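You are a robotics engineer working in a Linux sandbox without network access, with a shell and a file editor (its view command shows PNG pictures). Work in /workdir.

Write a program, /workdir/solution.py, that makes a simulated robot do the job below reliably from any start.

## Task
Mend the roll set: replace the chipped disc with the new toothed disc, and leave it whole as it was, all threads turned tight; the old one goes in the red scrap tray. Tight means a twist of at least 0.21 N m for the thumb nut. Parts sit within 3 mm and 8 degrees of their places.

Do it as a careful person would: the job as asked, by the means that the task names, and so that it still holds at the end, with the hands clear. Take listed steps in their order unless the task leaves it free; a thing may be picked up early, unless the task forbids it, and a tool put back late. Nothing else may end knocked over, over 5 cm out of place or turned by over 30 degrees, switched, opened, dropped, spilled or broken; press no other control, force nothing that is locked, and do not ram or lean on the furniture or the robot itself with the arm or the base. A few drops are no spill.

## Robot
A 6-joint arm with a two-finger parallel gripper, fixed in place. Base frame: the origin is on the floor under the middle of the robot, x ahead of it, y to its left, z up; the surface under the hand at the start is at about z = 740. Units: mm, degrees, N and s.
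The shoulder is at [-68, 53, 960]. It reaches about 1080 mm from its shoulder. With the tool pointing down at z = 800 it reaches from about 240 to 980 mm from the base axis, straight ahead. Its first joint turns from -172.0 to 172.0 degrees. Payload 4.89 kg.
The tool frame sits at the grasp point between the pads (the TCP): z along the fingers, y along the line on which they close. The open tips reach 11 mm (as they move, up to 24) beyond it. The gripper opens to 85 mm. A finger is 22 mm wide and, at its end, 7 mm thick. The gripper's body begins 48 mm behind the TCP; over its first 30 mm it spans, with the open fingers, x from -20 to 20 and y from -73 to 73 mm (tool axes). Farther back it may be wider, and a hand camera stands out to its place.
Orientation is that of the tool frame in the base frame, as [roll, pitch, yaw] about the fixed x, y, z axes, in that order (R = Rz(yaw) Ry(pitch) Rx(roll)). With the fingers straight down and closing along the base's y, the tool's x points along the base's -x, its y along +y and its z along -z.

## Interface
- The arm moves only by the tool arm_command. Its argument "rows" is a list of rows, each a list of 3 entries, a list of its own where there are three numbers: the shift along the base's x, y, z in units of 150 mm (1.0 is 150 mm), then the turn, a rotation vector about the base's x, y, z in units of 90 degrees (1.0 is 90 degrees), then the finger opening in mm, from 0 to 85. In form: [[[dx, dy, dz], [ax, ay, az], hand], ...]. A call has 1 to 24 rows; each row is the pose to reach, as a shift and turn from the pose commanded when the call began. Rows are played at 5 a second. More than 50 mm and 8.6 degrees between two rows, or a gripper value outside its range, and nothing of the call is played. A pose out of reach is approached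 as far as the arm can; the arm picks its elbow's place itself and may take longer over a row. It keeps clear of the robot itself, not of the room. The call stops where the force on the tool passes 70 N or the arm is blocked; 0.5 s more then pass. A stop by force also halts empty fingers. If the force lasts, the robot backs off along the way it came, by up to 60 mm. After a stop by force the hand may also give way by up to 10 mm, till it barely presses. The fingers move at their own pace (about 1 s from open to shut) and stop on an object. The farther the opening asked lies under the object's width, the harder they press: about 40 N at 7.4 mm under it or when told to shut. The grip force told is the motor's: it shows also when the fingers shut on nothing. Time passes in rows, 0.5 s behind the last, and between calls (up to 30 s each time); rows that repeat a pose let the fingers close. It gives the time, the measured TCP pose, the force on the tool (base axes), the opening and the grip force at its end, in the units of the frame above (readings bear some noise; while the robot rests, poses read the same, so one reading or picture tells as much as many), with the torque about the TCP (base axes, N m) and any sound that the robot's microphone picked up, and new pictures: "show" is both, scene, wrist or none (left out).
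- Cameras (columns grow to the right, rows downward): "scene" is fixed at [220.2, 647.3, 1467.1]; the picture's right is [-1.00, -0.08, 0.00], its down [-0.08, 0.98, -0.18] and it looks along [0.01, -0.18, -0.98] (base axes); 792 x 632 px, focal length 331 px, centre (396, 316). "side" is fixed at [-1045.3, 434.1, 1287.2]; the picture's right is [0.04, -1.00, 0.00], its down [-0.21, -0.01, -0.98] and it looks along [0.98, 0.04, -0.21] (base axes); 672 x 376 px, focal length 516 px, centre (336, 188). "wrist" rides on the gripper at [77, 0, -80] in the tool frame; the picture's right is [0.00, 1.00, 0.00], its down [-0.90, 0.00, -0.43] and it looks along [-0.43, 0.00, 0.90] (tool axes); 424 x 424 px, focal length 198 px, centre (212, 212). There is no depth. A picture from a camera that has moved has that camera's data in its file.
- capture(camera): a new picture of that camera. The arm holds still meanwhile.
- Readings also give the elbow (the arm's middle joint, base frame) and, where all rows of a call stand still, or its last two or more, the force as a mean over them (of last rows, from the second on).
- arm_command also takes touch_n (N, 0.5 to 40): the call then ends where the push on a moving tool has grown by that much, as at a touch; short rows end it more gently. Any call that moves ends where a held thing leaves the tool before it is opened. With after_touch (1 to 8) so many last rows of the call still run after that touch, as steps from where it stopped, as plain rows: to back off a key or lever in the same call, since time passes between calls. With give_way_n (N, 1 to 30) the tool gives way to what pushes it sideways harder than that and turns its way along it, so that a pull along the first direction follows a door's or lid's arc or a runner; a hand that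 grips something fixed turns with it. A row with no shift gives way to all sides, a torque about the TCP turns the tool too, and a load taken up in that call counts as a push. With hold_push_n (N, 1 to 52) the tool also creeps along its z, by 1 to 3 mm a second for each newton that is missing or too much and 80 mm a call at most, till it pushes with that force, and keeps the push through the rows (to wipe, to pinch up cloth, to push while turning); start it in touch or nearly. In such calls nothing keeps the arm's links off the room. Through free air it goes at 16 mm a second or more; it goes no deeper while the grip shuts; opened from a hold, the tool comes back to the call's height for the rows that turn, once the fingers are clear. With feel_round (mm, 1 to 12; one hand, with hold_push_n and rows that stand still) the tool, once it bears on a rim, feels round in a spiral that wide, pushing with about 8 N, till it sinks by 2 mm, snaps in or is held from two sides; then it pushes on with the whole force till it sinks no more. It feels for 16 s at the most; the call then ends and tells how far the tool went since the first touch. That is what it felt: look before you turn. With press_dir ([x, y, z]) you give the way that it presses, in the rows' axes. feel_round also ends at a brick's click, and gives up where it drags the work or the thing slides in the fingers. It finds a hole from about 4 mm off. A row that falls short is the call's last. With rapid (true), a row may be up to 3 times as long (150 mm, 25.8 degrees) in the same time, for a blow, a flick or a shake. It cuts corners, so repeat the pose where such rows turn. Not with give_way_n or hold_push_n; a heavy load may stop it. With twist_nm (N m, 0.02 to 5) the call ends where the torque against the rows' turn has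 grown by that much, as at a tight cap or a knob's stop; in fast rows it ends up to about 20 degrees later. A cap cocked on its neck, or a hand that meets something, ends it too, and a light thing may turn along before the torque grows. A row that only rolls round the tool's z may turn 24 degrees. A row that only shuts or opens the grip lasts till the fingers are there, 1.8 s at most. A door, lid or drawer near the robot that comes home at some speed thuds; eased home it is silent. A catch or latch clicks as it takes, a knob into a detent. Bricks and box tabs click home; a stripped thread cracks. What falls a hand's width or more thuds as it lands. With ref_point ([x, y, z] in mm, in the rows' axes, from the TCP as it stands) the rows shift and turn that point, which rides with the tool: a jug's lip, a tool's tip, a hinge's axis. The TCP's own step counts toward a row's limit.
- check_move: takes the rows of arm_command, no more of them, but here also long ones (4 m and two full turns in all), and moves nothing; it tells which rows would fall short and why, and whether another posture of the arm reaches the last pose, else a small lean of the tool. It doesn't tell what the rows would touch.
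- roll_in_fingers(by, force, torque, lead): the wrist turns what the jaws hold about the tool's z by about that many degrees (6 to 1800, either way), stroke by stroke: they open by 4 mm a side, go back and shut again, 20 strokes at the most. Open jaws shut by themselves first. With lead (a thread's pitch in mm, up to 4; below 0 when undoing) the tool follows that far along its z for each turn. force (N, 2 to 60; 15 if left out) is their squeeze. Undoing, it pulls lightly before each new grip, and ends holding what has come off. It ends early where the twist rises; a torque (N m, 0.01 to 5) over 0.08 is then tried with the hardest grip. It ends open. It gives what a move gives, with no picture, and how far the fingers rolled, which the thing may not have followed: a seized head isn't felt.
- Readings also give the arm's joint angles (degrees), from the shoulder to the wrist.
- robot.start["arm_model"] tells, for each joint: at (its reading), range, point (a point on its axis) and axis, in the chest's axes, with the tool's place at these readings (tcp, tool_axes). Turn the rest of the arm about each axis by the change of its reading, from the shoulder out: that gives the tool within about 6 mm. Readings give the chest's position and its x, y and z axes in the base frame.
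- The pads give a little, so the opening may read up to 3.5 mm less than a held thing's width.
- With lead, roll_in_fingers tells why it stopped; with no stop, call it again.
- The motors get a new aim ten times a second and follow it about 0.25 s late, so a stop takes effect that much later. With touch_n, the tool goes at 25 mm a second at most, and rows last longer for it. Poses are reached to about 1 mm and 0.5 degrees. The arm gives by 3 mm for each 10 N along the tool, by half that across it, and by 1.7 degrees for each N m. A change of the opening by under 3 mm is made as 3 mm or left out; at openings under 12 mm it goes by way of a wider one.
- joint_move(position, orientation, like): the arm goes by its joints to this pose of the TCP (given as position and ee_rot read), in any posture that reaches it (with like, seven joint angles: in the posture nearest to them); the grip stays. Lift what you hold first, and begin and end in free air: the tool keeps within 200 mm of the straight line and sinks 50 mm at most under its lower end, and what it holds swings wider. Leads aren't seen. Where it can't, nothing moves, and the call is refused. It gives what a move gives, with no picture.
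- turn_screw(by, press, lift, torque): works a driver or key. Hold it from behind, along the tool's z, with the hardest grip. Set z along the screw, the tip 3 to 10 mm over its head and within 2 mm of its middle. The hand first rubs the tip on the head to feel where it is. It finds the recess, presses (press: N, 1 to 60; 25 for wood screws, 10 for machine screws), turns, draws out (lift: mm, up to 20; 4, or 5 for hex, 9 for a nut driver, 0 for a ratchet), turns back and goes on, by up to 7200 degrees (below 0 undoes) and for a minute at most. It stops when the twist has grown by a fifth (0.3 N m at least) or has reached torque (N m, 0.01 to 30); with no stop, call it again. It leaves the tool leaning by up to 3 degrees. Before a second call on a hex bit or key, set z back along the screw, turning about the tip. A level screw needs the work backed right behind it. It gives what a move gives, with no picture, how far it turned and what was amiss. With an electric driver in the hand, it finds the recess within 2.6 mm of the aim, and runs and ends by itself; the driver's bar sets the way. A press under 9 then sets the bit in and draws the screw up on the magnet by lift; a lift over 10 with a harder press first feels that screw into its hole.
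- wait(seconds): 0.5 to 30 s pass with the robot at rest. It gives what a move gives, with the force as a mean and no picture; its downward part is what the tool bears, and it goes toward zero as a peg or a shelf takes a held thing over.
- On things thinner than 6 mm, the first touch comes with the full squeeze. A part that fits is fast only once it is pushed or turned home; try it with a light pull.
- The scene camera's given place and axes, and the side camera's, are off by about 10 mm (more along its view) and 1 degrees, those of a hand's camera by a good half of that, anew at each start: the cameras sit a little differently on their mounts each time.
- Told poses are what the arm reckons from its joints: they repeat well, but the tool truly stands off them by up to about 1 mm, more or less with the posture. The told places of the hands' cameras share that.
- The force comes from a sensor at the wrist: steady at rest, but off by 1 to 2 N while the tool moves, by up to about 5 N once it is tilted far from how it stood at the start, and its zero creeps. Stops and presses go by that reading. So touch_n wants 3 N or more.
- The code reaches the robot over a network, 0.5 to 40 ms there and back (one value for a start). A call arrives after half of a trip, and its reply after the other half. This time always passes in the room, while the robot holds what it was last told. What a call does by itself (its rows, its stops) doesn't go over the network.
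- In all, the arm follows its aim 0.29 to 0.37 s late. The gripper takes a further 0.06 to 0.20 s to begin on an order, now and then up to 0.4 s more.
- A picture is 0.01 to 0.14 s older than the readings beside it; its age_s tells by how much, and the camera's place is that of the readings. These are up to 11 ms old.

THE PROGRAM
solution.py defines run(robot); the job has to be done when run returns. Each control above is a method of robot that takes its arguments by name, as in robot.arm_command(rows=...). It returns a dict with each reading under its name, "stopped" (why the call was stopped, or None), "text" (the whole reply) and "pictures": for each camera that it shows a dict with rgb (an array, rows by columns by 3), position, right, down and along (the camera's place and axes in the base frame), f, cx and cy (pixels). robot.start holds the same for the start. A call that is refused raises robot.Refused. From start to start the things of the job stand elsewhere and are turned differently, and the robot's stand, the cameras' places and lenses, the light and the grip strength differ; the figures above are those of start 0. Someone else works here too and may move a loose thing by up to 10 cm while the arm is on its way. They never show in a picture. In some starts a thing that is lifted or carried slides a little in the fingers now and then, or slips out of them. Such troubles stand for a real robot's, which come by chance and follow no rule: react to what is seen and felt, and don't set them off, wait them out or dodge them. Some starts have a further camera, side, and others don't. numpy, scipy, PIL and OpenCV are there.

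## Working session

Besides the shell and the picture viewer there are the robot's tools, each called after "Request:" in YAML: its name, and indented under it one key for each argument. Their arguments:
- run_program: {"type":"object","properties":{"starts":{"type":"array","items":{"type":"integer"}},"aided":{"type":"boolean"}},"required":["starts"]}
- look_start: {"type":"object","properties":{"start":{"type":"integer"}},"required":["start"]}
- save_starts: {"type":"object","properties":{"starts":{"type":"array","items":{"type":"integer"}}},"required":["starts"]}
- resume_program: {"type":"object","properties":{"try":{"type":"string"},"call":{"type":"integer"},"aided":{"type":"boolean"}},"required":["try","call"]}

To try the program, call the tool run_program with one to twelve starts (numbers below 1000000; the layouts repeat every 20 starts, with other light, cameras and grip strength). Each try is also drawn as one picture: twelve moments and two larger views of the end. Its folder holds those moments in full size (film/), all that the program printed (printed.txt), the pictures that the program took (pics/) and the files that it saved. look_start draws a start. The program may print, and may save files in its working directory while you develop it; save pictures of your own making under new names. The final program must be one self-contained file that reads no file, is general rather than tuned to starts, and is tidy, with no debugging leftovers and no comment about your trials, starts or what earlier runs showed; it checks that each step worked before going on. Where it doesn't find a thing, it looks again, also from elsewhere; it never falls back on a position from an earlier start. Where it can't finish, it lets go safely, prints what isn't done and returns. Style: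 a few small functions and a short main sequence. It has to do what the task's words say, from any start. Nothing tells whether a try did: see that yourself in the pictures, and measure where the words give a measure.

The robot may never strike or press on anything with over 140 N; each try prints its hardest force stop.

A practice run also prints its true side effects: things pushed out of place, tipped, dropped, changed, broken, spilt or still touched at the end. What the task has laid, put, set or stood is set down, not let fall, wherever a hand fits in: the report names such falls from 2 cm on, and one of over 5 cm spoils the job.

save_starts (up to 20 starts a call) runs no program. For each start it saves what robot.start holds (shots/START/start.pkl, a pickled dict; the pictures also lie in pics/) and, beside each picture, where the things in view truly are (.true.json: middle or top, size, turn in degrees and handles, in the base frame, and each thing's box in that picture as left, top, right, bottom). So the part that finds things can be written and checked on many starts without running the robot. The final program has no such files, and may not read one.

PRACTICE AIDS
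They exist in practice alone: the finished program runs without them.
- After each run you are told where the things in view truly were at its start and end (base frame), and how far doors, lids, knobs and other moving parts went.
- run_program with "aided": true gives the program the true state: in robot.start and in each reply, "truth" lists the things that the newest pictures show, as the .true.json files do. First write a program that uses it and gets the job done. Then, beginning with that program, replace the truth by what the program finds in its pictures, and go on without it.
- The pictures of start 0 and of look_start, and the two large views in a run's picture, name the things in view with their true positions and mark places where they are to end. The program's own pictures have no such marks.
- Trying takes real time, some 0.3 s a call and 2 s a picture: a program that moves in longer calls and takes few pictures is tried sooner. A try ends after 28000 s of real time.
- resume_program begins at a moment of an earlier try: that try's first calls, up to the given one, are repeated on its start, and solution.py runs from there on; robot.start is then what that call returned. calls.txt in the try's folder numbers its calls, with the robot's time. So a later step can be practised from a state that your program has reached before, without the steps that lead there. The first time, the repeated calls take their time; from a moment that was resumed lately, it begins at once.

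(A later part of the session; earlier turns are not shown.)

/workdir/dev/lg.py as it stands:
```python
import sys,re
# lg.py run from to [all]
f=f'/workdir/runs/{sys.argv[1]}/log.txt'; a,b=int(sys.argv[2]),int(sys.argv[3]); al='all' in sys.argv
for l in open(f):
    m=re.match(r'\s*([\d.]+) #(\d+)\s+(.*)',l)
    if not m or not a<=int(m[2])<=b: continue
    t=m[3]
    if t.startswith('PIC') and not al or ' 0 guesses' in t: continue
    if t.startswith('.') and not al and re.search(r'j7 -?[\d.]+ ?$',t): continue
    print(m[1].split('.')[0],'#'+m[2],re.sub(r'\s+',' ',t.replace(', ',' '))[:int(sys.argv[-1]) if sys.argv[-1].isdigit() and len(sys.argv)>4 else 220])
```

Request:
run_program:
  starts: [28,6,22,31]
  aided: true

```text
start 28: the program ran to its end; ended at 816 s after 475 calls; force stops 0; side effects: none; picture: runs/019_start28/film.png
truly, at the start (base frame, mm): roll frame middle [560.0, 532.0, 792.0], turned -89.0 degrees; drive gear middle [560.0, 552.0, 761.0], turned -89.0 degrees; drive gear middle [561.0, 512.0, 761.0], turned -79.0 degrees; toothed disc middle [560.0, 552.0, 771.0], turned -89.0 degrees; toothed disc middle [377.0, 629.0, 745.0], turned -90.0 degrees; toothed disc middle [560.0, 552.0, 791.0], turned -89.0 degrees; bearing plate middle [560.0, 532.0, 810.0], turned -89.0 degrees; hand crank middle [532.0, 551.0, 842.0], turned -89.0 degrees; thumb nut middle [558.0, 608.0, 814.0], turned -89.0 degrees; thumb nut middle [562.0, 456.0, 814.0], turned -89.0 degrees; chipped disc middle [561.0, 512.0, 781.0], turned -79.0 degrees; red scrap tray top [716.0, 390.0, 744.0], turned -25.0 degrees
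truly, at the end (base frame, mm): roll frame middle [560.0, 532.0, 792.0], turned -89.0 degrees; drive gear middle [560.0, 552.0, 761.0], turned -89.0 degrees; drive gear middle [561.0, 512.0, 761.0], turned -79.0 degrees; toothed disc middle [560.0, 552.0, 771.0], turned -89.0 degrees; toothed disc middle [561.0, 512.0, 781.0], turned -79.0 degrees; toothed disc middle [560.0, 552.0, 791.0], turned -29.0 degrees; bearing plate middle [560.0, 532.0, 810.0], turned -89.0 degrees; hand crank middle [532.0, 551.0, 842.0], turned -89.0 degrees; thumb nut middle [558.0, 608.0, 814.0], turned -130.0 degrees; thumb nut middle [562.0, 456.0, 814.0], turned -180.0 degrees; chipped disc middle [718.0, 389.0, 749.0], turned -150.0 degrees; red scrap tray top [716.0, 390.0, 744.0], turned -25.0 degrees; leaflet middle [619.0, 810.0, 873.0], turned -43.0 degrees; scrap tray middle [716.0, 390.0, 752.0], turned -25.0 degrees
spacing collar: it has slid in the fingers; trying again
right thumb nut: it has slid in the fingers; trying again
end t 815.7 cpu 65

start 6: the program ran to its end; ended at 1337 s after 263 calls; force stops 0; side effects: none; picture: runs/019_start6/film.png
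truly, at the start (base frame, mm): roll frame middle [384.0, 387.0, 792.0], turned -25.0 degrees; drive gear middle [366.0, 395.0, 761.0], turned -25.0 degrees; drive gear middle [402.0, 378.0, 761.0], turned -15.0 degrees; toothed disc middle [366.0, 395.0, 771.0], turned -25.0 degrees; spacing collar middle [366.0, 395.0, 781.0], turned -25.0 degrees; toothed disc middle [275.0, 656.0, 745.0], turned 87.0 degrees; toothed disc middle [366.0, 395.0, 791.0], turned -25.0 degrees; bearing plate middle [384.0, 387.0, 810.0], turned -25.0 degrees; hand crank middle [354.0, 370.0, 842.0], turned -25.0 degrees; thumb nut middle [315.0, 419.0, 814.0], turned -25.0 degrees; thumb nut middle [453.0, 355.0, 814.0], turned -25.0 degrees; chipped disc middle [402.0, 378.0, 781.0], turned -15.0 degrees; red scrap tray top [728.0, 518.0, 744.0], turned -48.0 degrees
truly, at the end (base frame, mm): roll frame middle [384.0, 387.0, 792.0], turned -25.0 degrees; drive gear middle [366.0, 395.0, 761.0], turned -25.0 degrees; drive gear middle [402.0, 378.0, 761.0], turned -15.0 degrees; toothed disc middle [366.0, 395.0, 771.0], turned -25.0 degrees; spacing collar middle [366.0, 395.0, 781.0], turned -25.0 degrees; toothed disc middle [275.0, 656.0, 745.0], turned 87.0 degrees; toothed disc middle [366.0, 395.0, 791.0], turned -25.0 degrees; bearing plate middle [384.0, 387.0, 810.0], turned -25.0 degrees; hand crank middle [354.0, 370.0, 842.0], turned -25.0 degrees; thumb nut middle [315.0, 419.0, 814.0], turned -25.0 degrees; thumb nut middle [453.0, 355.0, 814.0], turned -25.0 degrees; chipped disc middle [402.0, 378.0, 781.0], turned -15.0 degrees; red scrap tray top [728.0, 519.0, 744.0], turned -48.0 degrees; scrap tray middle [728.0, 519.0, 752.0], turned -48.0 degrees; leaflet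 middle [570.0, 809.0, 873.0], turned -39.0 degrees
the roll frame is not seen from close by; looking again
hand crank: it is not seen on its seat; trying again
hand crank: the hand crank is not seen from close by; trying again
hand crank: the roll frame is not seen from close by; trying again
hand crank: the hand crank is not seen from close by; trying again
hand crank: the hand crank is not seen from close by; trying again
hand crank: the fingers met something on their way down; trying again
hand crank: it is no longer where it was; trying again
hand crank: it is no longer where it was; trying again
hand crank: it is no longer where it was; trying again
hand crank: the hand crank is not seen from close by; trying again
Stopped: the hand crank could not be moved. Not done: park the hand crank, park the left thumb nut, park the right thumb nut, park the bearing plate, park the upper disc, park the spacing collar, scrap the chipped disc, install the new disc, install the spacing collar, install the upper disc, install the bearing plate, install the right thumb nut, install the left thumb nut, install the hand crank
end t 1336.9 cpu 1107

start 22: the program ran to its end; ended at 857 s after 454 calls; force stops 0; side effects: none; picture: runs/019_start22/film.png
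truly, at the start (base frame, mm): roll frame middle [357.0, 520.0, 792.0], turned 14.0 degrees; drive gear middle [338.0, 516.0, 761.0], turned 14.0 degrees; drive gear middle [377.0, 525.0, 761.0], turned 24.0 degrees; toothed disc middle [338.0, 516.0, 771.0], turned 14.0 degrees; spacing collar middle [377.0, 525.0, 771.0], turned 24.0 degrees; spacing collar middle [338.0, 516.0, 781.0], turned 14.0 degrees; toothed disc middle [322.0, 716.0, 745.0], turned 43.0 degrees; toothed disc middle [338.0, 516.0, 791.0], turned 14.0 degrees; spacing collar middle [377.0, 525.0, 791.0], turned 24.0 degrees; bearing plate middle [357.0, 520.0, 810.0], turned 14.0 degrees; hand crank middle [344.0, 489.0, 842.0], turned 14.0 degrees; thumb nut middle [284.0, 502.0, 814.0], turned 14.0 degrees; thumb nut middle [431.0, 538.0, 814.0], turned 14.0 degrees; chipped disc middle [377.0, 525.0, 781.0], turned 24.0 degrees; red scrap tray top [617.0, 263.0, 744.0], turned -10.0 degrees
truly, at the end (base frame, mm): roll frame middle [357.0, 520.0, 792.0], turned 14.0 degrees; drive gear middle [338.0, 515.0, 761.0], turned 14.0 degrees; drive gear middle [377.0, 524.0, 761.0], turned 24.0 degrees; toothed disc middle [338.0, 515.0, 771.0], turned 14.0 degrees; spacing collar middle [377.0, 524.0, 771.0], turned 24.0 degrees; spacing collar middle [338.0, 515.0, 781.0], turned 14.0 degrees; toothed disc middle [377.0, 524.0, 781.0], turned -97.0 degrees; toothed disc middle [338.0, 515.0, 791.0], turned 14.0 degrees; spacing collar middle [377.0, 524.0, 791.0], turned 87.0 degrees; bearing plate middle [358.0, 520.0, 810.0], turned 14.0 degrees; hand crank middle [344.0, 488.0, 842.0], turned 14.0 degrees; thumb nut middle [284.0, 502.0, 814.0], turned 31.0 degrees; thumb nut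 middle [431.0, 538.0, 814.0], turned 52.0 degrees; chipped disc middle [617.0, 263.0, 749.0], turned -155.0 degrees; leaflet middle [533.0, 829.0, 873.0], turned -48.0 degrees; scrap tray middle [617.0, 263.0, 752.0], turned -10.0 degrees
spacing collar: the spacing collar is not seen from close by; trying again
right thumb nut: it is no longer where it was; trying again
end t 857.1 cpu 86

start 31: the program ran to its end; ended at 793 s after 439 calls; force stops 0; side effects: none; picture: runs/019_start31/film.png
truly, at the start (base frame, mm): roll frame middle [598.0, 460.0, 792.0], turned -57.0 degrees; drive gear middle [588.0, 477.0, 761.0], turned -57.0 degrees; drive gear middle [609.0, 443.0, 761.0], turned -47.0 degrees; toothed disc middle [588.0, 477.0, 771.0], turned -57.0 degrees; toothed disc middle [372.0, 414.0, 745.0], turned -104.0 degrees; toothed disc middle [588.0, 477.0, 791.0], turned -57.0 degrees; bearing plate middle [598.0, 460.0, 810.0], turned -57.0 degrees; hand crank middle [565.0, 462.0, 842.0], turned -57.0 degrees; thumb nut middle [557.0, 524.0, 814.0], turned -57.0 degrees; thumb nut middle [640.0, 396.0, 814.0], turned -57.0 degrees; chipped disc middle [609.0, 443.0, 781.0], turned -47.0 degrees; red scrap tray top [871.0, 374.0, 744.0], turned -24.0 degrees
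truly, at the end (base frame, mm): roll frame middle [598.0, 460.0, 792.0], turned -57.0 degrees; drive gear middle [587.0, 477.0, 761.0], turned -57.0 degrees; drive gear middle [609.0, 443.0, 761.0], turned -47.0 degrees; toothed disc middle [587.0, 477.0, 771.0], turned -57.0 degrees; toothed disc middle [609.0, 443.0, 781.0], turned -47.0 degrees; toothed disc middle [588.0, 477.0, 791.0], turned 3.0 degrees; bearing plate middle [599.0, 460.0, 810.0], turned -57.0 degrees; hand crank middle [564.0, 462.0, 842.0], turned -57.0 degrees; thumb nut middle [557.0, 524.0, 814.0], turned -66.0 degrees; thumb nut middle [640.0, 396.0, 814.0], turned -123.0 degrees; chipped disc middle [873.0, 374.0, 749.0], turned -155.0 degrees; red scrap tray top [871.0, 374.0, 744.0], turned -24.0 degrees; leaflet middle [743.0, 701.0, 873.0], turned -42.0 degrees; scrap tray middle [871.0, 374.0, 752.0], turned -24.0 degrees
end t 792.7 cpu 64
```

```bash
cd /workdir/dev; python3 lg.py 019_start6 0 75 140 | cut -c1-150 | head -60; echo; python3 lg.py 019_start22 200 300 130 | grep -B12 -m1 SETBACK
```

```text
0 #0 > survey
15 #10 = sightings roll frame 6 guesses 0.28 [626.81 684.79 709.89 133.38]
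15 #10 = sightings roll frame 6 guesses 0.36 [565.06 694.73 715.07 136.5 ] 0.36 [575.23 674.44 733.01 137.31]
15 #10 = sightings roll frame 6 guesses 0.40 [413.35 794.28 753.47 136.6 ]
15 #10 = sightings roll frame 6 guesses 0.36 [584.62 667.89 732.13 137.5 ] 0.34 [419.98 787.11 764.9 -42.76]
15 #10 = sightings roll frame 6 guesses last moved [-2.29 0.83 1.49 0. 0. 0.68] q 0.10
49 #12 = sightings roll frame 1 guesses last moved [ 0.64 -0.9 -6.23 0. 0. 1.18] q 0.20
49 #12 = sightings roll frame 6 guesses last moved [ -2.15 4.32 -13.5 0. 0. -1.09] q 0.19
49 #12 > search roll frame
73 #14 = sightings roll frame 1 guesses 0.31 [420.76 808.3 732.88 -43.25]
73 #14 = sightings roll frame 6 guesses 0.32 [434.53 790.22 748.58 134.76] 0.29 [480.03 770.85 730.75 127.58]
98 #16 = sightings roll frame 1 guesses last moved [-0.19 -2.12 -1.84 0. 0. -0.81] q 0.22
98 #16 = sightings roll frame 6 guesses 0.30 [489.66 745.53 738.79 136.67] 0.28 [543.74 698.38 743.24 138. ]
120 #18 = sightings roll frame 1 guesses 0.28 [488.79 745.02 736.09 137. ]
120 #18 = sightings roll frame 6 guesses 0.30 [418.86 813.75 734.78 -45.02] 0.26 [571.84 677.87 740.71 141.41]
145 #21 = sightings roll frame 1 guesses 0.27 [415.03 811.14 744.76 136.2 ]
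145 #21 = sightings roll frame 6 guesses 0.31 [460.04 772.23 718.03 137.95] 0.29 [421.04 807.98 719.08 138.5 ]
171 #24 = sightings roll frame 1 guesses last moved [ 0.69 -0.85 -4.81 0. 0. 2.49] q 0.22
171 #24 = sightings roll frame 6 guesses 0.32 [456.37 771.01 725.63 135.38] 0.29 [434.58 799.36 741.43 136.88]
193 #26 = sightings roll frame 1 guesses 0.32 [458.23 771.3 728.91 135.57]
193 #26 = sightings roll frame 6 guesses 0.32 [538.12 707.62 745.95 138.13] 0.31 [554.95 684.34 734.17 138.08]
215 #28 = sightings roll frame 1 guesses last moved [ 1.24 -4.74 -13.04 0. 0. -0.32] q 0.19
215 #28 = sightings roll frame 6 guesses 0.25 [390.41 846.41 729.62 135.22]
236 #30 = sightings roll frame 1 guesses last moved [ -2.14 -3.75 -10.38 0. 0. -0.02] q 0.24
236 #30 = sightings roll frame 6 guesses last moved [-0.5 0.49 -2.77 0. 0. 0.12] q 0.16
236 #30 > search roll frame
262 #32 = sightings roll frame 1 guesses 0.27 [390.08 850.69 724.02 136.73]
262 #32 = sightings roll frame 6 guesses 0.32 [425.59 814.83 728.12 136.84] 0.29 [574.79 653.26 751.55 136.38]
287 #34 = sightings roll frame 1 guesses last moved [ 0.08 -1.67 -5.47 0. 0. 0.6 ] q 0.20
287 #34 = sightings roll frame 6 guesses last moved [-0.49 -0.59 0.93 0. 0. 0.54] q 0.20
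287 #34 > search roll frame
310 #36 = sightings roll frame 1 guesses 0.31 [424.02 814.45 728.66 136.92]
310 #36 = sightings roll frame 6 guesses 0.29 [470.71 769.38 744.63 -49.38] 0.29 [423.49 809.58 733.15 139.05]
334 #38 = sightings roll frame 1 guesses last moved [ 0.04 0.23 -0.34 0. 0. 1.63] q 0.21
334 #38 = sightings roll frame 6 guesses 0.26 [528.6 721.49 728.94 131.46]
354 #40 = sightings roll frame 1 guesses last moved [ 0.58 -0.39 -1.29 0. 0. 0.4 ] q 0.23
354 #40 = sightings roll frame 6 guesses last moved [ 0.2 -0.89 -1.64 0. 0. -0.8 ] q 0.22
354 #40 > search roll frame
377 #42 = sightings roll frame 1 guesses last moved [-0.26 -3.87 2.84 0. 0. 1.29] q 0.23
377 #42 = sightings roll frame 6 guesses 0.34 [556.91 673.29 761.97 -43.24] 0.33 [458.28 772.06 733.71 136.91]
377 #42 !! SETBACK calibrate the roll frame is not seen from close by
377 #42 !! SETBACK survey the roll frame is not seen from close by
377 #42 > survey
411 #52 = sightings roll frame 1 guesses 0.30 [566.53 674.67 746.74 136.76]
411 #52 = sightings roll frame 6 guesses 0.29 [417.38 809.36 772.3 127.29] 0.29 [417.02 813.27 734.08 -43.17]
411 #52 = sightings roll frame 1 guesses 0.33 [555.6 683.14 746.69 137.42]
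411 #52 = sightings roll frame 6 guesses 0.34 [595.73 659.83 723.15 -44.41] 0.34 [599.55 663.61 747.7 136.25]
411 #52 = sightings roll frame 1 guesses last moved [-11.52 -20.2 -22.01 0. 0. 2.37] q 0.30
411 #52 = sightings roll frame 6 guesses 0.39 [412.96 793.29 753.98 136.51] 0.32 [423.44 783.84 753.62 136.43]
411 #52 = sightings roll frame 1 guesses 0.32 [556.17 680.46 750.43 -43.33]
411 #52 = sightings roll frame 6 guesses 0.36 [421. 788.5 761.72 -42.87] 0.35 [565.79 681.03 736.98 137.48]
411 #52 = sightings roll frame 1 guesses 0.34 [527.23 665.23 792.14 136.76]
411 #52 = sightings roll frame 6 guesses 0.29 [386.84 770.12 719.66 136.63]
446 #54 = sightings roll frame 1 guesses last moved [ 0.91 -2.21 -5.67 0. 0. -1.55] q 0.21
446 #54 = sightings roll frame 6 guesses 0.32 [458.22 775.3 739.65 136.93]
468 #56 = sightings roll frame 1 guesses 0.32 [450.94 771.35 718.54 -44.43]
468 #56 = sightings roll frame 6 guesses 0.31 [482.94 803.17 729.02 137.54] 0.30 [455.04 769.97 722.38 135.58]
495 #59 = sightings roll frame 1 guesses 0.27 [454.45 777.6 717.1 -43.51]
495 #59 = sightings roll frame 6 guesses 0.29 [402.44 828.85 716.3 137.89] 0.29 [421.36 810.56 718.29 137.93]
520 #62 = sightings roll frame 1 guesses last moved [-0.77 0.37 -4.51 0. 0. -1.23] q 0.22

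451 #204 > install new disc
463 #210 = sightings roll frame 1 guesses 0.75 [357.33 519.5 740. 13.63]
463 #210 = hold moved [ 0.15 0.16 0. -0. 0. 0.03] q 0.69
470 #214 . 3 {'touch_n': 6} [377.2 524.9 798.9] [179.7 -0.2 23.4] F [0.3 0.5 0.3] T -0.01 w 47.9 30.8 j7 -157.0 stopped in row 3: the force
470 #214 = insert off [ 0.24 -0.54 0.24 -0.08 0.3 0.12]
474 #217 > transfer spacing collar
474 #217 > pick_loose spacing collar
482 #220 = sightings spacing collar 1 guesses 0.81 [ 429.7 669.19 740. -119.82]
486 #222 = sightings spacing collar 1 guesses 0.74 [ 429.85 669.2 740. -122.89]
490 #224 = sightings spacing collar 1 guesses 0.80 [ 429.64 669.09 740. -121.39]
494 #226 = sightings spacing collar 1 guesses 0.76 [ 429.7 668.88 740. -118.41]
496 #228 = sightings spacing collar 1 guesses 0.76 [ 429.84 669.01 740. -121.52]
496 #228 !! SETBACK pick_loose the spacing collar is not seen from close by
```

```bash
cd /workdir; ls; ls dev; wc -l dev/p*.py; ls runs 2>/dev/null | tail -5
```

```text
dev
pics
runs
shots
solution.py
start0
v
base.py
bore.pkl
build.py
chk.py
dims.py
e1.py
e2.py
e3.py
e4.py
e5.py
e6.py
e7.py
e8.py
ed.py
geo.py
hook.py
lg.py
m0.npy
m2.npy
mkstarts.py
mkviews.py
mod.py
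ortho.py
p1_vision.py
p2_things.py
p3_job.py
scenes.pkl
sheet.py
slips.py
sm.py
sol.py
sv.pkl
t1.py
t10.py
t11.py
t12.py
t13.py
t14.py
t15.py
t16.py
t17.py
t18.py
t19.py
t2.py
t20.py
t21.py
t3.py
t30.py
t31.py
t32.py
t33.py
t34.py
t4.py
t5.py
t6.py
t7.py
t8.py
t9.py
tr.py
util.py
  308 dev/p1_vision.py
  307 dev/p2_things.py
  527 dev/p3_job.py
 1142 total
018_start6
019_start22
019_start28
019_start31
019_start6
```

```bash
cd /workdir; cat dev/p1_vision.py
```

```text
from contextlib import suppress
from dataclasses import dataclass
from itertools import product

import cv2
import numpy as np
from scipy import ndimage
from scipy.spatial import ConvexHull
from scipy.spatial.transform import Rotation

inv = np.linalg.inv
norm = np.linalg.norm

TABLE = 740.0
ARM_AXIS = np.array([60.0, 0.0])
FLAT = (0, 1, 5)


# ---------------------------------------------------------------- geometry

def rigid(x=0.0, y=0.0, z=0.0, rx=0.0, ry=0.0, rz=0.0):
    """A 4x4 pose from a shift (mm) and a rotation vector (degrees)."""
    pose = np.eye(4)
    pose[:3, :3] = cv2.Rodrigues(np.radians([rx, ry, rz]))[0]
    pose[:3, 3] = x, y, z
    return pose


def apply(pose, points):
    return np.asarray(points, float) @ pose[:3, :3].T + pose[:3, 3]


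def turn_of(pose):
    return Rotation.from_matrix(pose[:3, :3]).as_rotvec(degrees=True)


def yaw_of(pose):
    return np.degrees(np.arctan2(pose[1, 0], pose[0, 0]))


def wrap(angle, period=360):
    return (angle + period / 2) % period - period / 2


def apart(a, b):
    return norm(a[:2, 3] - b[:2, 3])


def polar(radius, degrees):
    angle = np.radians(degrees)
    return np.stack([radius * np.cos(angle), radius * np.sin(angle)], -1)


def circle(diameter, x=0):
    return polar(diameter / 2, np.arange(0, 360, 10)) + [x, 0]


def hexagon(flats, x=0, turn=0):
    return polar(flats / 3 ** 0.5, np.arange(30, 390, 60) + turn) + [x, 0]


def box(length, width, x=0, corner=0):
    corners = np.array([[1, 1], [-1, 1], [-1, -1], [1, -1]]) * [length / 2 - corner, width / 2 - corner] + [x, 0]
    if not corner:
        return corners
    return np.vstack([c + polar(corner, np.arange(0, 91, 30) + 90 * i) for i, c in enumerate(corners)])


def trace(a, b, normal=(0, 0, 0)):
    """Rows of point, direction and normal, about 1.2 mm apart on a line. A sharp edge has no normal."""
    count = max(1, round(norm(b - a) / 1.2))
    return [[a + (b - a) * (i + 0.5) / count, (b - a) / norm(b - a), normal] for i in range(count)]


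def rim(outline, z):
    corners = np.c_[outline, np.full(len(outline), z)]
    return [row for a, b in zip(corners, np.roll(corners, -1, 0)) for row in trace(a, b)]


def flanks(outline, low, high):
    """Lines along a prism's wall; each shows as an edge where it is seen in profile."""
    normals = outline - outline.mean(0)
    return [row for corner, normal in zip(outline, normals)
            for row in trace(np.append(corner, low), np.append(corner, high), np.append(normal / norm(normal), 0))]


def solid(corners):
    """The planes that bound the convex hull of some corners."""
    return np.unique(ConvexHull(corners).equations.round(5), axis=0)


def column(outline, low, high):
    return solid([[x, y, z] for x, y in outline for z in (low, high)])


class Shape:
    """A body of prisms, each (outline, bottom, top, bores...), as edge points and convex solids.

    The prisms stand upright, unless rest gives the pose in which the body lies.
    """

    def __init__(self, *prisms, rest=np.eye(4)):
        self.prisms, self.solids, rows = prisms, [], []
        for outline, low, high, *bores in prisms:
            hulls = [column(outline, low, high)] + [column(bore, low - 1, high + 1) for bore in bores]
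            self.solids.append([hull @ inv(rest) for hull in hulls])
            rows += [row for line in (outline, *bores) for z in (low, high) for row in rim(line, z)]
            if abs(rest[2, 2]) < 0.5:
                rows += flanks(outline, low, high)
        self.points, self.directions, self.normals = np.moveaxis(np.array(rows) @ rest[:3, :3].T, 1, 0)
        self.points += rest[:3, 3]
        self.radius = norm(self.points[:, :2], axis=1).max()
        above = np.array([0, 0, 1e5])
        self.top = self.shown(above, self.normals.any(1) | ~hidden(self.points + [0, 0, 1], above, self.solids, -0.3))

    def shown(self, eye, among):
        """Which of some points show as edges to an eye."""
        sight = (eye - self.points) / norm(eye - self.points, axis=1, keepdims=True)
        shown = among & (abs((sight * self.normals).sum(1)) < 0.09) & (abs((sight * self.directions).sum(1)) < 0.85)
        shown[shown] = ~hidden(self.points[shown], eye, self.solids, 0.2)
        return shown

    def placed(self, pose):
        """The prisms, shifted and turned about the vertical."""
        def shifted(outline):
            return outline @ pose[:2, :2].T + pose[:2, 3]
        return [(shifted(outline), low + pose[2, 3], high + pose[2, 3], *map(shifted, bores))
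                for outline, low, high, *bores in self.prisms]


def hidden(points, eye, solids, slack):
    """Which points the solids (each a hull and its bores, all thinner by slack) hide from the eye."""
    def span(planes, shrink):
        near = points @ planes[:, :3].T + planes[:, 3] + shrink
        far = planes[:, :3] @ eye + planes[:, 3] + shrink
        cut = near / np.where(near == far, 1e-9, near - far)
        return np.where(near >= far, cut, 0).max(1).clip(0), np.where(near < far, cut, 1).min(1).clip(None, 1)
    result = np.zeros(len(points), bool)
    for hull, *bores in solids:
        enter, leave = span(hull, slack)
        blocked = enter < leave
        for bore in bores:
            first, last = span(bore, -slack)
            blocked &= (first > enter) | (last < leave)
        result |= blocked
    return result


# ---------------------------------------------------------------- vision

def hand_solids(opening):
    """The gripper's body, pads and links in the tool frame."""
    gap = opening / 2
    tip = np.interp(opening, [28, 40, 48, 60, 85], [23.8, 22.5, 21.4, 18.9, 10.8])
    solids = [[column(box(76, 80), -75, -52)]]
    for side in (-1, 1):
        link = (gap, tip - 38), (gap + 30, tip - 38), (12, -60), (73, -60)
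        solids += [[column(box(22, 8) + [0, side * (gap + 4)], tip - 40, tip)],
                   [solid([[x, side * y, z] for x in (-19, 19) for y, z in link])]]
    return solids


class View:
    """A picture, the camera's pose and the solids that stand in its way."""

    def __init__(self, picture, balance=1):
        self.rgb = (picture['rgb'] * balance).astype(np.float32)
        self.focal, self.centre = picture['f'], np.array([picture['cx'], picture['cy']]) - 0.5
        self.camera = np.eye(4)
        self.camera[:3] = np.transpose([picture[key] for key in ('right', 'down', 'along', 'position')])
        self.tool, self.screens = None, []

    def project(self, points, shift=np.eye(4)):
        local = apply(inv(self.camera @ shift), points)
        return self.centre + self.focal * local[..., :2] / np.maximum(local[..., 2:], 1)

    def sees(self, points, margin=0.5):
        pixels = self.project(points)
        seen = ((pixels > 4) & (pixels < np.array(self.rgb.shape[1::-1]) - 5)).all(-1)
        for pose, solids in self.screens:
            seen[seen] = ~hidden(apply(inv(pose), points[seen]), apply(inv(pose), self.camera[:3, 3]), solids, -margin)
        return seen

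    def colours(self, pixels):
        x, y = np.moveaxis(pixels.astype(np.float32), -1, 0)
        return cv2.remap(self.rgb, x, y, cv2.INTER_CUBIC, borderMode=cv2.BORDER_REPLICATE).clip(0)

    def flat(self, grid, z):
        """The picture as it falls on a grid of (x, y) at one height."""
        return self.colours(self.project(np.dstack([grid, np.full(grid.shape[:2], z)])))

    def sees_flat(self, grid, z):
        return self.sees(np.dstack([grid, np.full(grid.shape[:2], z)]), 4)


def match_edges(view, shape, pose, reach):
    """Pairs the visible edge points with the sharpest colour step up to reach pixels across them.

    Returns the points, the steps' pixels, the ways across and how distinct each step is (0 to 1).
    """
    seen = shape.shown(apply(inv(pose), view.camera[:3, 3]), view.sees(apply(pose, shape.points)))
    points = shape.points[seen]
    if not len(points):
        return points, np.zeros((0, 2)), np.zeros((0, 2)), np.zeros(0)
    pixels = view.project(apply(pose, points))
    along = view.project(apply(pose, points + 0.5 * shape.directions[seen])) - pixels
    along /= norm(along, axis=1, keepdims=True) + 1e-9
    across = along[:, ::-1] * [1, -1]
    steps = np.arange(-reach - 0.5, reach + 0.6, 0.5)
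    line = pixels[:, None] + steps[:, None] * across[:, None]

    def slope(way):
        return norm(view.colours(line + 0.6 * way[:, None]) - view.colours(line - 0.6 * way[:, None]), axis=2)
    sharp = slope(across)
    peak = (sharp[:, 1:-1] >= sharp[:, :-2]) & (sharp[:, 1:-1] > sharp[:, 2:])
    contrast = ((sharp - slope(along)).clip(0) / (4 + 0.08 * view.colours(line).mean(2)))[:, 1:-1] * peak
    rows, best = np.arange(len(points)), (contrast * np.exp(-2 * (steps[1:-1] / reach) ** 2)).argmax(1)
    before, at, after = (sharp[rows, best + i] for i in range(3))
    offset = steps[best + 1] + (0.25 * (after - before) / np.maximum(2 * at - before - after, 1e-3)).clip(-0.5, 0.5)
    return points, pixels + offset[:, None] * across, across, 1 - 1 / (1 + contrast[rows, best] ** 2)


def adjust(pose, views, matches, spread, free, cameras=False):
    """Moves a pose about its free axes, and the cameras if asked, so that matched edges meet.

    Returns the pose and the share of edge points that then lie on a distinct edge.
    """
    weights = np.concatenate([match[3] for match in matches])
    if len(weights) < 30:
        return pose, 0.0
    axes = np.eye(12)[[*free, *(range(6, 12) if cameras else ())]]

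    def misses(change):
        moved, shift = pose @ rigid(*change[:6]), rigid(*change[6:])
        return np.concatenate([((view.project(apply(moved, points), shift) - found) * across).sum(1)
                               for view, (points, found, across, _) in zip(views, matches)])
    change = np.zeros(12)
    miss = misses(change)
    slopes = np.array([misses(0.01 * axis) - miss for axis in axes]) / 0.01
    for _ in range(6):
        trusted = slopes * weights / (1 + (miss / spread) ** 2)
        change -= np.linalg.solve(trusted @ slopes.T + 0.02 * np.eye(len(axes)), trusted @ miss) @ axes
        miss = misses(change)
    for view in views:
        view.camera = view.camera @ rigid(*change[6:])
    return pose @ rigid(*change[:6]), float(np.mean(weights * (abs(miss) < 0.8)))


def fit(shape, pose, views, free=FLAT, reaches=(4, 3, 2, 1.5, 1.5), cameras=False):
    """Settles a shape on its edges in the views. Returns the pose and how well it fits (0 to 1)."""
    for reach in reaches:
        matches = [match_edges(view, shape, pose, reach) for view in views]
        pose, quality = adjust(pose, views, matches, 0.3 * reach, free, cameras)
    return pose, quality


def quality_of(result):
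    return result[1]


def bore_yaw(view, centre):
    """The direction of a hexagonal bore's flats, from the edges round the centre of its rim."""
    axis = np.arange(-11, 11.1, 0.5)
    grid = np.dstack(np.meshgrid(axis, axis))
    along_y, along_x = np.gradient(view.flat(grid + centre[:2], centre[2]).mean(2))
    slope = (along_x + 1j * along_y)[norm(grid, axis=2) < 10.5]
    return np.degrees(np.angle((slope ** 6 / (abs(slope) ** 5 + 1e-6)).sum())) / 6


def edge_field(image, seen):
    """The edges of an image as two channels: their doubled angle, with a length of up to 1."""
    image = cv2.GaussianBlur(image, (0, 0), 0.7)
    slope = (cv2.Sobel(image, -1, 1, 0) + 1j * cv2.Sobel(image, -1, 0, 1)) / 8
    field = seen * (slope ** 2).sum(2) / ((abs(slope) ** 2).sum(2) + (3 + 0.05 * image.mean(2)) ** 2)
    return np.dstack([field.real, field.imag]).astype(np.float32)


def edge_pattern(points, directions, half):
    """What edge_field shows for edge points, given in pixels from the middle of a square."""
    pattern = np.zeros((2 * half + 1, 2 * half + 1), complex)
    x, y = (points.T + half).round().astype(int)
    np.add.at(pattern, (y, x), 1j * directions[:, 0] - directions[:, 1])
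    pattern = ndimage.gaussian_filter(pattern, 0.9)
    pattern = pattern ** 2 / (abs(pattern) + 1e-9)
    return np.dstack([pattern.real, pattern.imag]).astype(np.float32)


def scan(view, shape, period, centre, radius):
    """Likely poses of a shape on the table within a radius of a centre, the likeliest first."""
    step = max((view.camera[2, 3] - TABLE) / view.focal, shape.radius / 35, 0.9)
    half, reach = int(shape.radius / step) + 3, int(radius / step)
    axis = step * np.arange(-reach - half, reach + half + 1)
    grid = np.dstack(np.meshgrid(axis, axis)) + centre
    top, heights = shape.top, shape.points[:, 2]
    layers = [top & (heights // 5 == band) for band in np.unique(heights // 5)]
    layers = [(rows, TABLE + heights[rows].mean()) for rows in layers if rows.sum() > 0.05 * top.sum()]
    fields = [edge_field(view.flat(grid, z), view.sees_flat(grid, z)) for _, z in layers]
    yaws = np.arange(0, period, np.degrees(1.8 * step / shape.radius))
    scores = np.zeros((len(yaws), 2 * reach + 1, 2 * reach + 1), np.float32)
    for score, yaw in zip(scores, yaws):
        turn = rigid(rz=yaw)
        for (rows, _), field in zip(layers, fields):
            pattern = edge_pattern(apply(turn, shape.points[rows])[:, :2] / step, apply(turn, shape.directions[rows]), half)
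            score += cv2.matchTemplate(field, pattern, cv2.TM_CCORR)
    best = scores.max(0)
    peaks = np.argwhere((best == ndimage.maximum_filter(best, 7)) & (best > 0.2 * best.max()))
    peaks = sorted(peaks, key=lambda peak: -best[tuple(peak)])[:250]
    return [rigid(*grid[y + half, x + half], TABLE, rz=yaws[scores[:, y, x].argmax()]) for y, x in peaks]
```

```bash
cd /workdir; cat dev/p2_things.py
```

```text
def chroma(rgb):
    """Redness and yellowness as one complex number that doesn't depend on brightness."""
    logs = np.log(rgb + 4)
    return logs[..., 0] - logs[..., 1] + 1j * (logs[..., 1] - logs[..., 2])


# ---------------------------------------------------------------- the things

@dataclass(eq=False)
class Kind:
    shape: Shape
    period: float        # it looks the same after this turn
    face: list           # points on its upper face
    colour: tuple        # that face's chroma, and how far it may be off
    width: float = 0     # between the fingers, which close along its y
    height: float = 0    # of the TCP over its bottom when it is gripped
    twins: tuple = (0,)  # turns after which it looks nearly the same, or the same but for its bore
    fair: float = 0.55   # the least fit that counts, as a share of the best that the camera gives
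    fallen: tuple = ()   # the kinds that it becomes when it falls over


@dataclass(eq=False)
class Thing:
    name: str
    kind: Kind
    seat: np.ndarray = None  # its place in the frame
    entry: float = 0         # the height in the frame at which it clears its shafts or studs
    seated: bool = True
    pose: np.ndarray = None
    dropped: bool = False    # it may have fallen over

    def __post_init__(self):
        self.upright = self.kind

    def way(self, points):
        """How far points are from the box round it, seen from above."""
        local, corners = (points[..., :2] - self.pose[:2, 3]) @ self.pose[:2, :2], self.kind.shape.points[:, :2]
        return norm(local - local.clip(corners.min(0), corners.max(0)), axis=-1)


def lying(kind, rest, period=360):
    """A kind in a pose from which a turn about y, with its -x going down, leads towards upright."""
    core = apply(rest, np.multiply(kind.face, [1, 1, 0.5]))
    return Kind(Shape(*kind.shape.prisms, rest=rest), period, core, kind.colour, kind.width, 25.5, fair=0.68)


def on_edge(kind, spin=90, back=12.5):
    return rigid(-back, 0, kind.width / 2, ry=90) @ rigid(rz=spin)


def ring(radius, z):
    return [[x, y, z] for x, y in circle(2 * radius)]


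TEETH = np.vstack([polar(np.array([20.1, 24.1, 24.1, 20.1]), tooth + np.array([-9, -4, 4, 9]))
                   for tooth in range(0, 360, 30)])
BORE = hexagon(14.4)
STUDS, SHAFTS = (-76, 76), (-20, 20)
STEEL, BLUE, BRASS = (0, 0.25), (-0.2 - 0.15j, 0.55), (0.1 + 0.8j, 0.58)
RED, RUST = (0.7 + 0.05j, 0.45), (0.6 + 0.55j, 0.5)

DISC = Kind(Shape((TEETH, 0, 10, BORE)), 60, ring(14, 10), STEEL, 48, 23, (0, 30))
CHIPPED = Kind(DISC.shape, 60, DISC.face, RUST, 48, 23, (0, 30))
COLLAR = Kind(Shape((circle(28), 0, 10, BORE)), 60, ring(11, 10), STEEL, 28, 25.3, range(0, 60, 2))
NUT = Kind(Shape((circle(19.5), 0, 4, circle(8)), (circle(30), 4, 14, circle(8))), 30, ring(9, 14), BRASS, 29.5, 25.5)
PLATE = Kind(Shape((box(184, 40), 0, 10, *[circle(8.2, x) for x in STUDS], *[circle(16.5, x) for x in SHAFTS]),
                   *[(circle(28.2, x), 10, 26, circle(16.5, x)) for x in SHAFTS]),
             180, [[x, y, 10] for x in (-60, -50, 50, 60) for y in (-12, 0, 12)], BLUE, 40, 24, fair=0.45)
CRANK = Kind(Shape((circle(27), 0, 18, hexagon(14.4, turn=30)), (box(56, 15.2, 38.3), 0, 5), (circle(16.4, 58), 6, 37)),
             360, ring(11, 18), RED, 27, 29)
DISC.fallen, CHIPPED.fallen, COLLAR.fallen = ([lying(kind, on_edge(kind))] for kind in (DISC, CHIPPED, COLLAR))
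NUT.fallen = [lying(NUT, on_edge(NUT)), lying(NUT, rigid(z=14, ry=180), 30)]
CRANK.fallen = [lying(CRANK, on_edge(CRANK, spin, 17.5)) for spin in (-84.8, 84.8)]
TRAY = Kind(Shape((box(130, 100, corner=12), 2, 24, box(122, 92, corner=9))), 180, ring(38, 4), RED, fair=0.45)
BARE_FRAME = [(box(198.6, 89), 0, 14.8), (hexagon(10, -20), 16, 104), (hexagon(10, 20, 10), 16, 82),
              *[(circle(16, x), 16, 57) for x in STUDS], *[(circle(6.3, x), 57, 80) for x in STUDS],
              *DISC.shape.placed(rigid(-20, 0, 26)), *COLLAR.shape.placed(rigid(-20, 0, 36)),
              *COLLAR.shape.placed(rigid(20, 0, 26, rz=10))]
FRAME_FACE = [[x, y, 16] for x in range(-90, 91, 15) for y in (-35, 35)]


def frame_kind(parts):
    """The frame with those parts that sit on it."""
    prisms = [prism for part in parts if part.seated for prism in part.kind.shape.placed(part.seat)]
    return Kind(Shape(*BARE_FRAME, *prisms), 360, FRAME_FACE, BLUE, twins=(0, 180), fair=0.42)


def looks_like(view, kind, pose):
    """Whether enough of a thing's upper face is in view, and has its colour or glints."""
    face = apply(pose, kind.face)
    seen = view.sees(face)
    if seen.mean() < 0.25:
        return False
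    rgb = np.median(view.colours(view.project(face[seen])[None])[0], 0)
    return rgb.min() > 200 or abs(chroma(rgb) - kind.colour[0]) < kind.colour[1]


class Table:
    """A map of the table top: its outline, and where the hand camera has shown it bare."""
    CELL = 5
    AXIS = np.arange(-1300, 1300, CELL)
    GRID = np.dstack(np.meshgrid(AXIS, AXIS))
    NEAR = abs(norm(GRID - ARM_AXIS, axis=2) - 650) < 250

    def __init__(self, scene):
        self.rough = self.wood(scene)
        self.bare = np.zeros_like(self.rough)
        self.measure()

    def wood(self, view):
        """The cells in which a view shows the warm colour that prevails within the arm's reach."""
        tints = chroma(cv2.blur(view.flat(self.GRID, TABLE), (2, 2)))
        seen = norm(self.GRID - view.camera[:2, 3], axis=2) < (800 if view.screens else 2000)
        seen[seen] = view.sees_flat(self.GRID[seen][None], TABLE)[0]
        near = tints[seen & self.NEAR]
        warm = near[abs(np.angle(near, deg=True) - 55) < 30]
        warm = warm[abs(warm) >= np.median(abs(warm))]
        ratio = tints / complex(np.median(warm.real), np.median(warm.imag))
        return ndimage.binary_opening(seen & (ratio.real > 0.6) & (abs(np.angle(ratio)) < 0.4), iterations=2)

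    def measure(self):
        """The outline is the hull of the wide patches of wood that lie together, with only glare or things between."""
        def inside(cells):
            return ndimage.distance_transform_edt(cells) * self.CELL
        wide = inside(self.bare | self.rough) > 50
        groups, _ = ndimage.label(inside(~wide) < 250)
        top = wide & (groups == np.bincount(groups[wide & self.NEAR]).argmax())
        hull = cv2.convexHull(np.argwhere(top)[:, ::-1].astype(np.int32))
        core = cv2.fillConvexPoly(np.zeros(top.shape, np.uint8), hull, 1) > 0
        self.room, self.depth = inside(self.bare), 45 + inside(core) - inside(~core)

    def add(self, view):
        self.bare |= self.wood(view)
        self.measure()

    def read(self, layer, points):
        """A layer's values at points: room is the way to anything that isn't bare, depth that to the table's edge."""
        cells = ((np.asarray(points)[..., :2] - self.AXIS[0]) / self.CELL).round().astype(int).clip(0, len(self.AXIS) - 1)
        return layer[cells[..., 1], cells[..., 0]]

    def margin(self, points):
        """How far the hand and the wrist's housing stay inside the table's edge with the tool over points."""
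        heading = shoulder_angle(points)
        housing = points - polar(100, heading) + polar(225, heading - 90)
        return np.minimum(self.read(self.depth, points) - 115, self.read(self.depth, housing) - 45)


# ---------------------------------------------------------------- the arm

TRAVEL, SURVEY = 900.0, 1130.0
ROLL_LIMIT = 160
DOWN = rigid(rx=180)
HAND_CORNERS = [[x, side * y, z] for x, y, z in ((0, 35, 22), (0, 55, -15), (0, 73, -48), (50, 30, -48), (95, 25, -55))
                for side in (-1, 1)]
HAND_CAMERA = rigid(77, 0, -80) @ rigid(ry=-25.48) @ rigid(rz=90)


class Setback(Exception):
    """A step went wrong in a way that a new try may mend."""


class Stuck(Exception):
    """The job can't be finished."""


def bearing(points):
    return np.degrees(np.arctan2(points[..., 1] - ARM_AXIS[1], points[..., 0] - ARM_AXIS[0]))


def shoulder_angle(points):
    return bearing(points) - np.degrees(np.arcsin(133 / norm(points - ARM_AXIS, axis=-1).clip(200)))


def upright(point, z, yaw=None):
    """The tool pointing down; its camera stands towards yaw, or else towards the robot."""
    return rigid(point[0], point[1], z, rz=bearing(point) + 180 if yaw is None else yaw) @ DOWN


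def raised(pose, by):
    return rigid(z=by) @ pose


def at_height(pose, z):
    return raised(pose, z - pose[2, 3])


def wrist_roll(pose):
    """The angle of the last joint at a pose of the tool."""
    return wrap(shoulder_angle(pose[:2, 3]) - yaw_of(pose) + 180)


def in_reach(pose):
    """Whether upper arm and forearm span the way from the shoulder to the wrist."""
    wrist = apply(pose, [0, 0, -242])
    return np.hypot((norm(wrist[:2] - ARM_AXIS) ** 2 - 133 ** 2) ** 0.5 - 100, wrist[2] - 960) < 803


class Arm:
    def __init__(self, robot):
        self.robot, self.reading = robot, robot.start
        self.aim, self.opening = self.measured(), 85.0
        self.mount, self.camera_offsets = HAND_CAMERA, []
        self.part = self.hold = None  # what is held, and its pose in the tool frame
        gripper_grey = np.median(robot.start['pictures']['wrist']['rgb'][-35:, 170:250], (0, 1)) + 4
        self.balance = gripper_grey.mean() / gripper_grey

    def measured(self):
        pose = rigid(*self.reading['position'])
        pose[:3, :3] = Rotation.from_euler('xyz', self.reading['ee_rot'], degrees=True).as_matrix()
        return pose

    def row(self, pose):
        return [((pose - self.aim)[:3, 3] / 150).tolist(), (turn_of(pose @ inv(self.aim)) / 90).tolist(), self.opening]

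    def play(self, poses, **options):
        """Goes through poses in one call. Returns why the call stopped, if it did."""
        self.reading = self.robot.arm_command(rows=[self.row(pose) for pose in poses], **options)
        stopped = self.reading['stopped']
        self.aim = self.measured() if stopped or 'hold_push_n' in options else poses[-1]
        if self.part and abs(self.reading['width'] - self.part.kind.width) > 5:
            part, self.part = self.part, None
            part.pose, part.dropped = rigid(*self.aim[:2, 3], TABLE, rz=yaw_of(self.aim @ self.hold)), True
            raise Setback('it slipped from the fingers')
        return stopped

    def path(self, goal, step):
        """A straight way to a goal that keeps the last joint within its range."""
        start = self.aim
        spin = wrap(yaw_of(goal) - yaw_of(start))
        spin += 360 * round((self.reading['joint angles'][-1] - spin - wrist_roll(goal)) / 360)
        shift, tilt = (goal - start)[:3, 3], turn_of(inv(start) @ rigid(rz=-spin) @ goal)
        count = int(max(norm(shift) / step, (abs(spin) + norm(tilt)) / 8)) + 1
        poses = []
        for share in np.arange(1, count + 1) / count:
            pose = rigid(rz=share * spin) @ start @ rigid(0, 0, 0, *(share * tilt))
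            pose[:3, 3] = start[:3, 3] + share * shift
            poses.append(pose)
        return poses

    def follow(self, poses, **options):
        for first in range(0, len(poses), 20):
            stopped = self.play(poses[first:first + 20], **options)
            if stopped:
                return stopped

    def go(self, poses):
        stopped = self.follow(poses)
        if stopped:
            raise (Stuck if 'blocked' in stopped else Setback)(f'the arm met something on its way ({stopped})')

    def move(self, goal, step=45):
        self.go(self.path(goal, step))
        error = (self.measured() - goal)[:3, 3], turn_of(self.measured() @ inv(goal))
        self.aim = rigid(0, 0, 0, *(0.25 * error[1])) @ goal
        self.aim[:3, 3] = goal[:3, 3] + 0.25 * error[0]

    def lower(self, goal, force=5, step=2.5):
        """Goes down to a goal or to a touch. Returns the height that was left."""
        if self.follow(self.path(goal, step), touch_n=force):
            self.aim = at_height(goal, self.aim[2, 3])
        return self.reading['position'][2] - goal[2, 3]

    def travel(self, goal):
        """Rises clear of the work before it goes over to a goal."""
        height = max(TRAVEL, min(goal[2, 3], self.aim[2, 3]))
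        if self.aim[2, 3] < height - 5:
            self.move(at_height(self.aim, height), 20)
        self.move(at_height(goal, max(height, goal[2, 3])))
        if goal[2, 3] < height - 1:
            self.move(goal)

    def grip(self, opening):
        self.opening = float(opening)
        self.play([self.aim])

    def close_on(self, part):
        self.grip(part.kind.width - 10)
        if abs(self.reading['width'] - part.kind.width) > 3.5:
            raise Setback('the fingers did not close on it')

    def release(self, part):
        self.part = None
        self.grip(part.kind.width + 11)

    def spin(self, degrees, rise=0.0, **options):
        """Rolls the tool about its axis, anticlockwise as seen from above. Returns why it stopped, if it did."""
        shares = np.linspace(0, 1, int(abs(degrees) / 23) + 2)[1:]
        axis, start = -self.aim[:3, 2], self.aim
        rows = [[(axis * share * rise / 150).tolist(), (axis * share * degrees / 90).tolist(), self.opening] for share in shares]
        before = self.reading['joint angles'][-1]
        self.reading = self.robot.arm_command(rows=rows, **options)
        share = (before - self.reading['joint angles'][-1]) / degrees if self.reading['stopped'] else 1
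        self.aim = start @ rigid(z=-share * rise, rz=-share * degrees)
        return self.reading['stopped']

    def look(self):
        view = View(self.robot.capture(camera='wrist')['pictures']['wrist'], self.balance)
        view.tool = view.camera @ inv(HAND_CAMERA)
        self.camera_offsets.append(view.tool[:3, 3] - self.reading['position'])
        view.tool[:3, 3] -= np.median(self.camera_offsets[-12:], 0)
        view.camera = view.tool @ self.mount
        view.screens.append((view.tool, hand_solids(self.reading['width'])))
        if self.part:
            view.screens.append((view.tool @ self.hold, self.part.kind.shape.solids))
        return view
```

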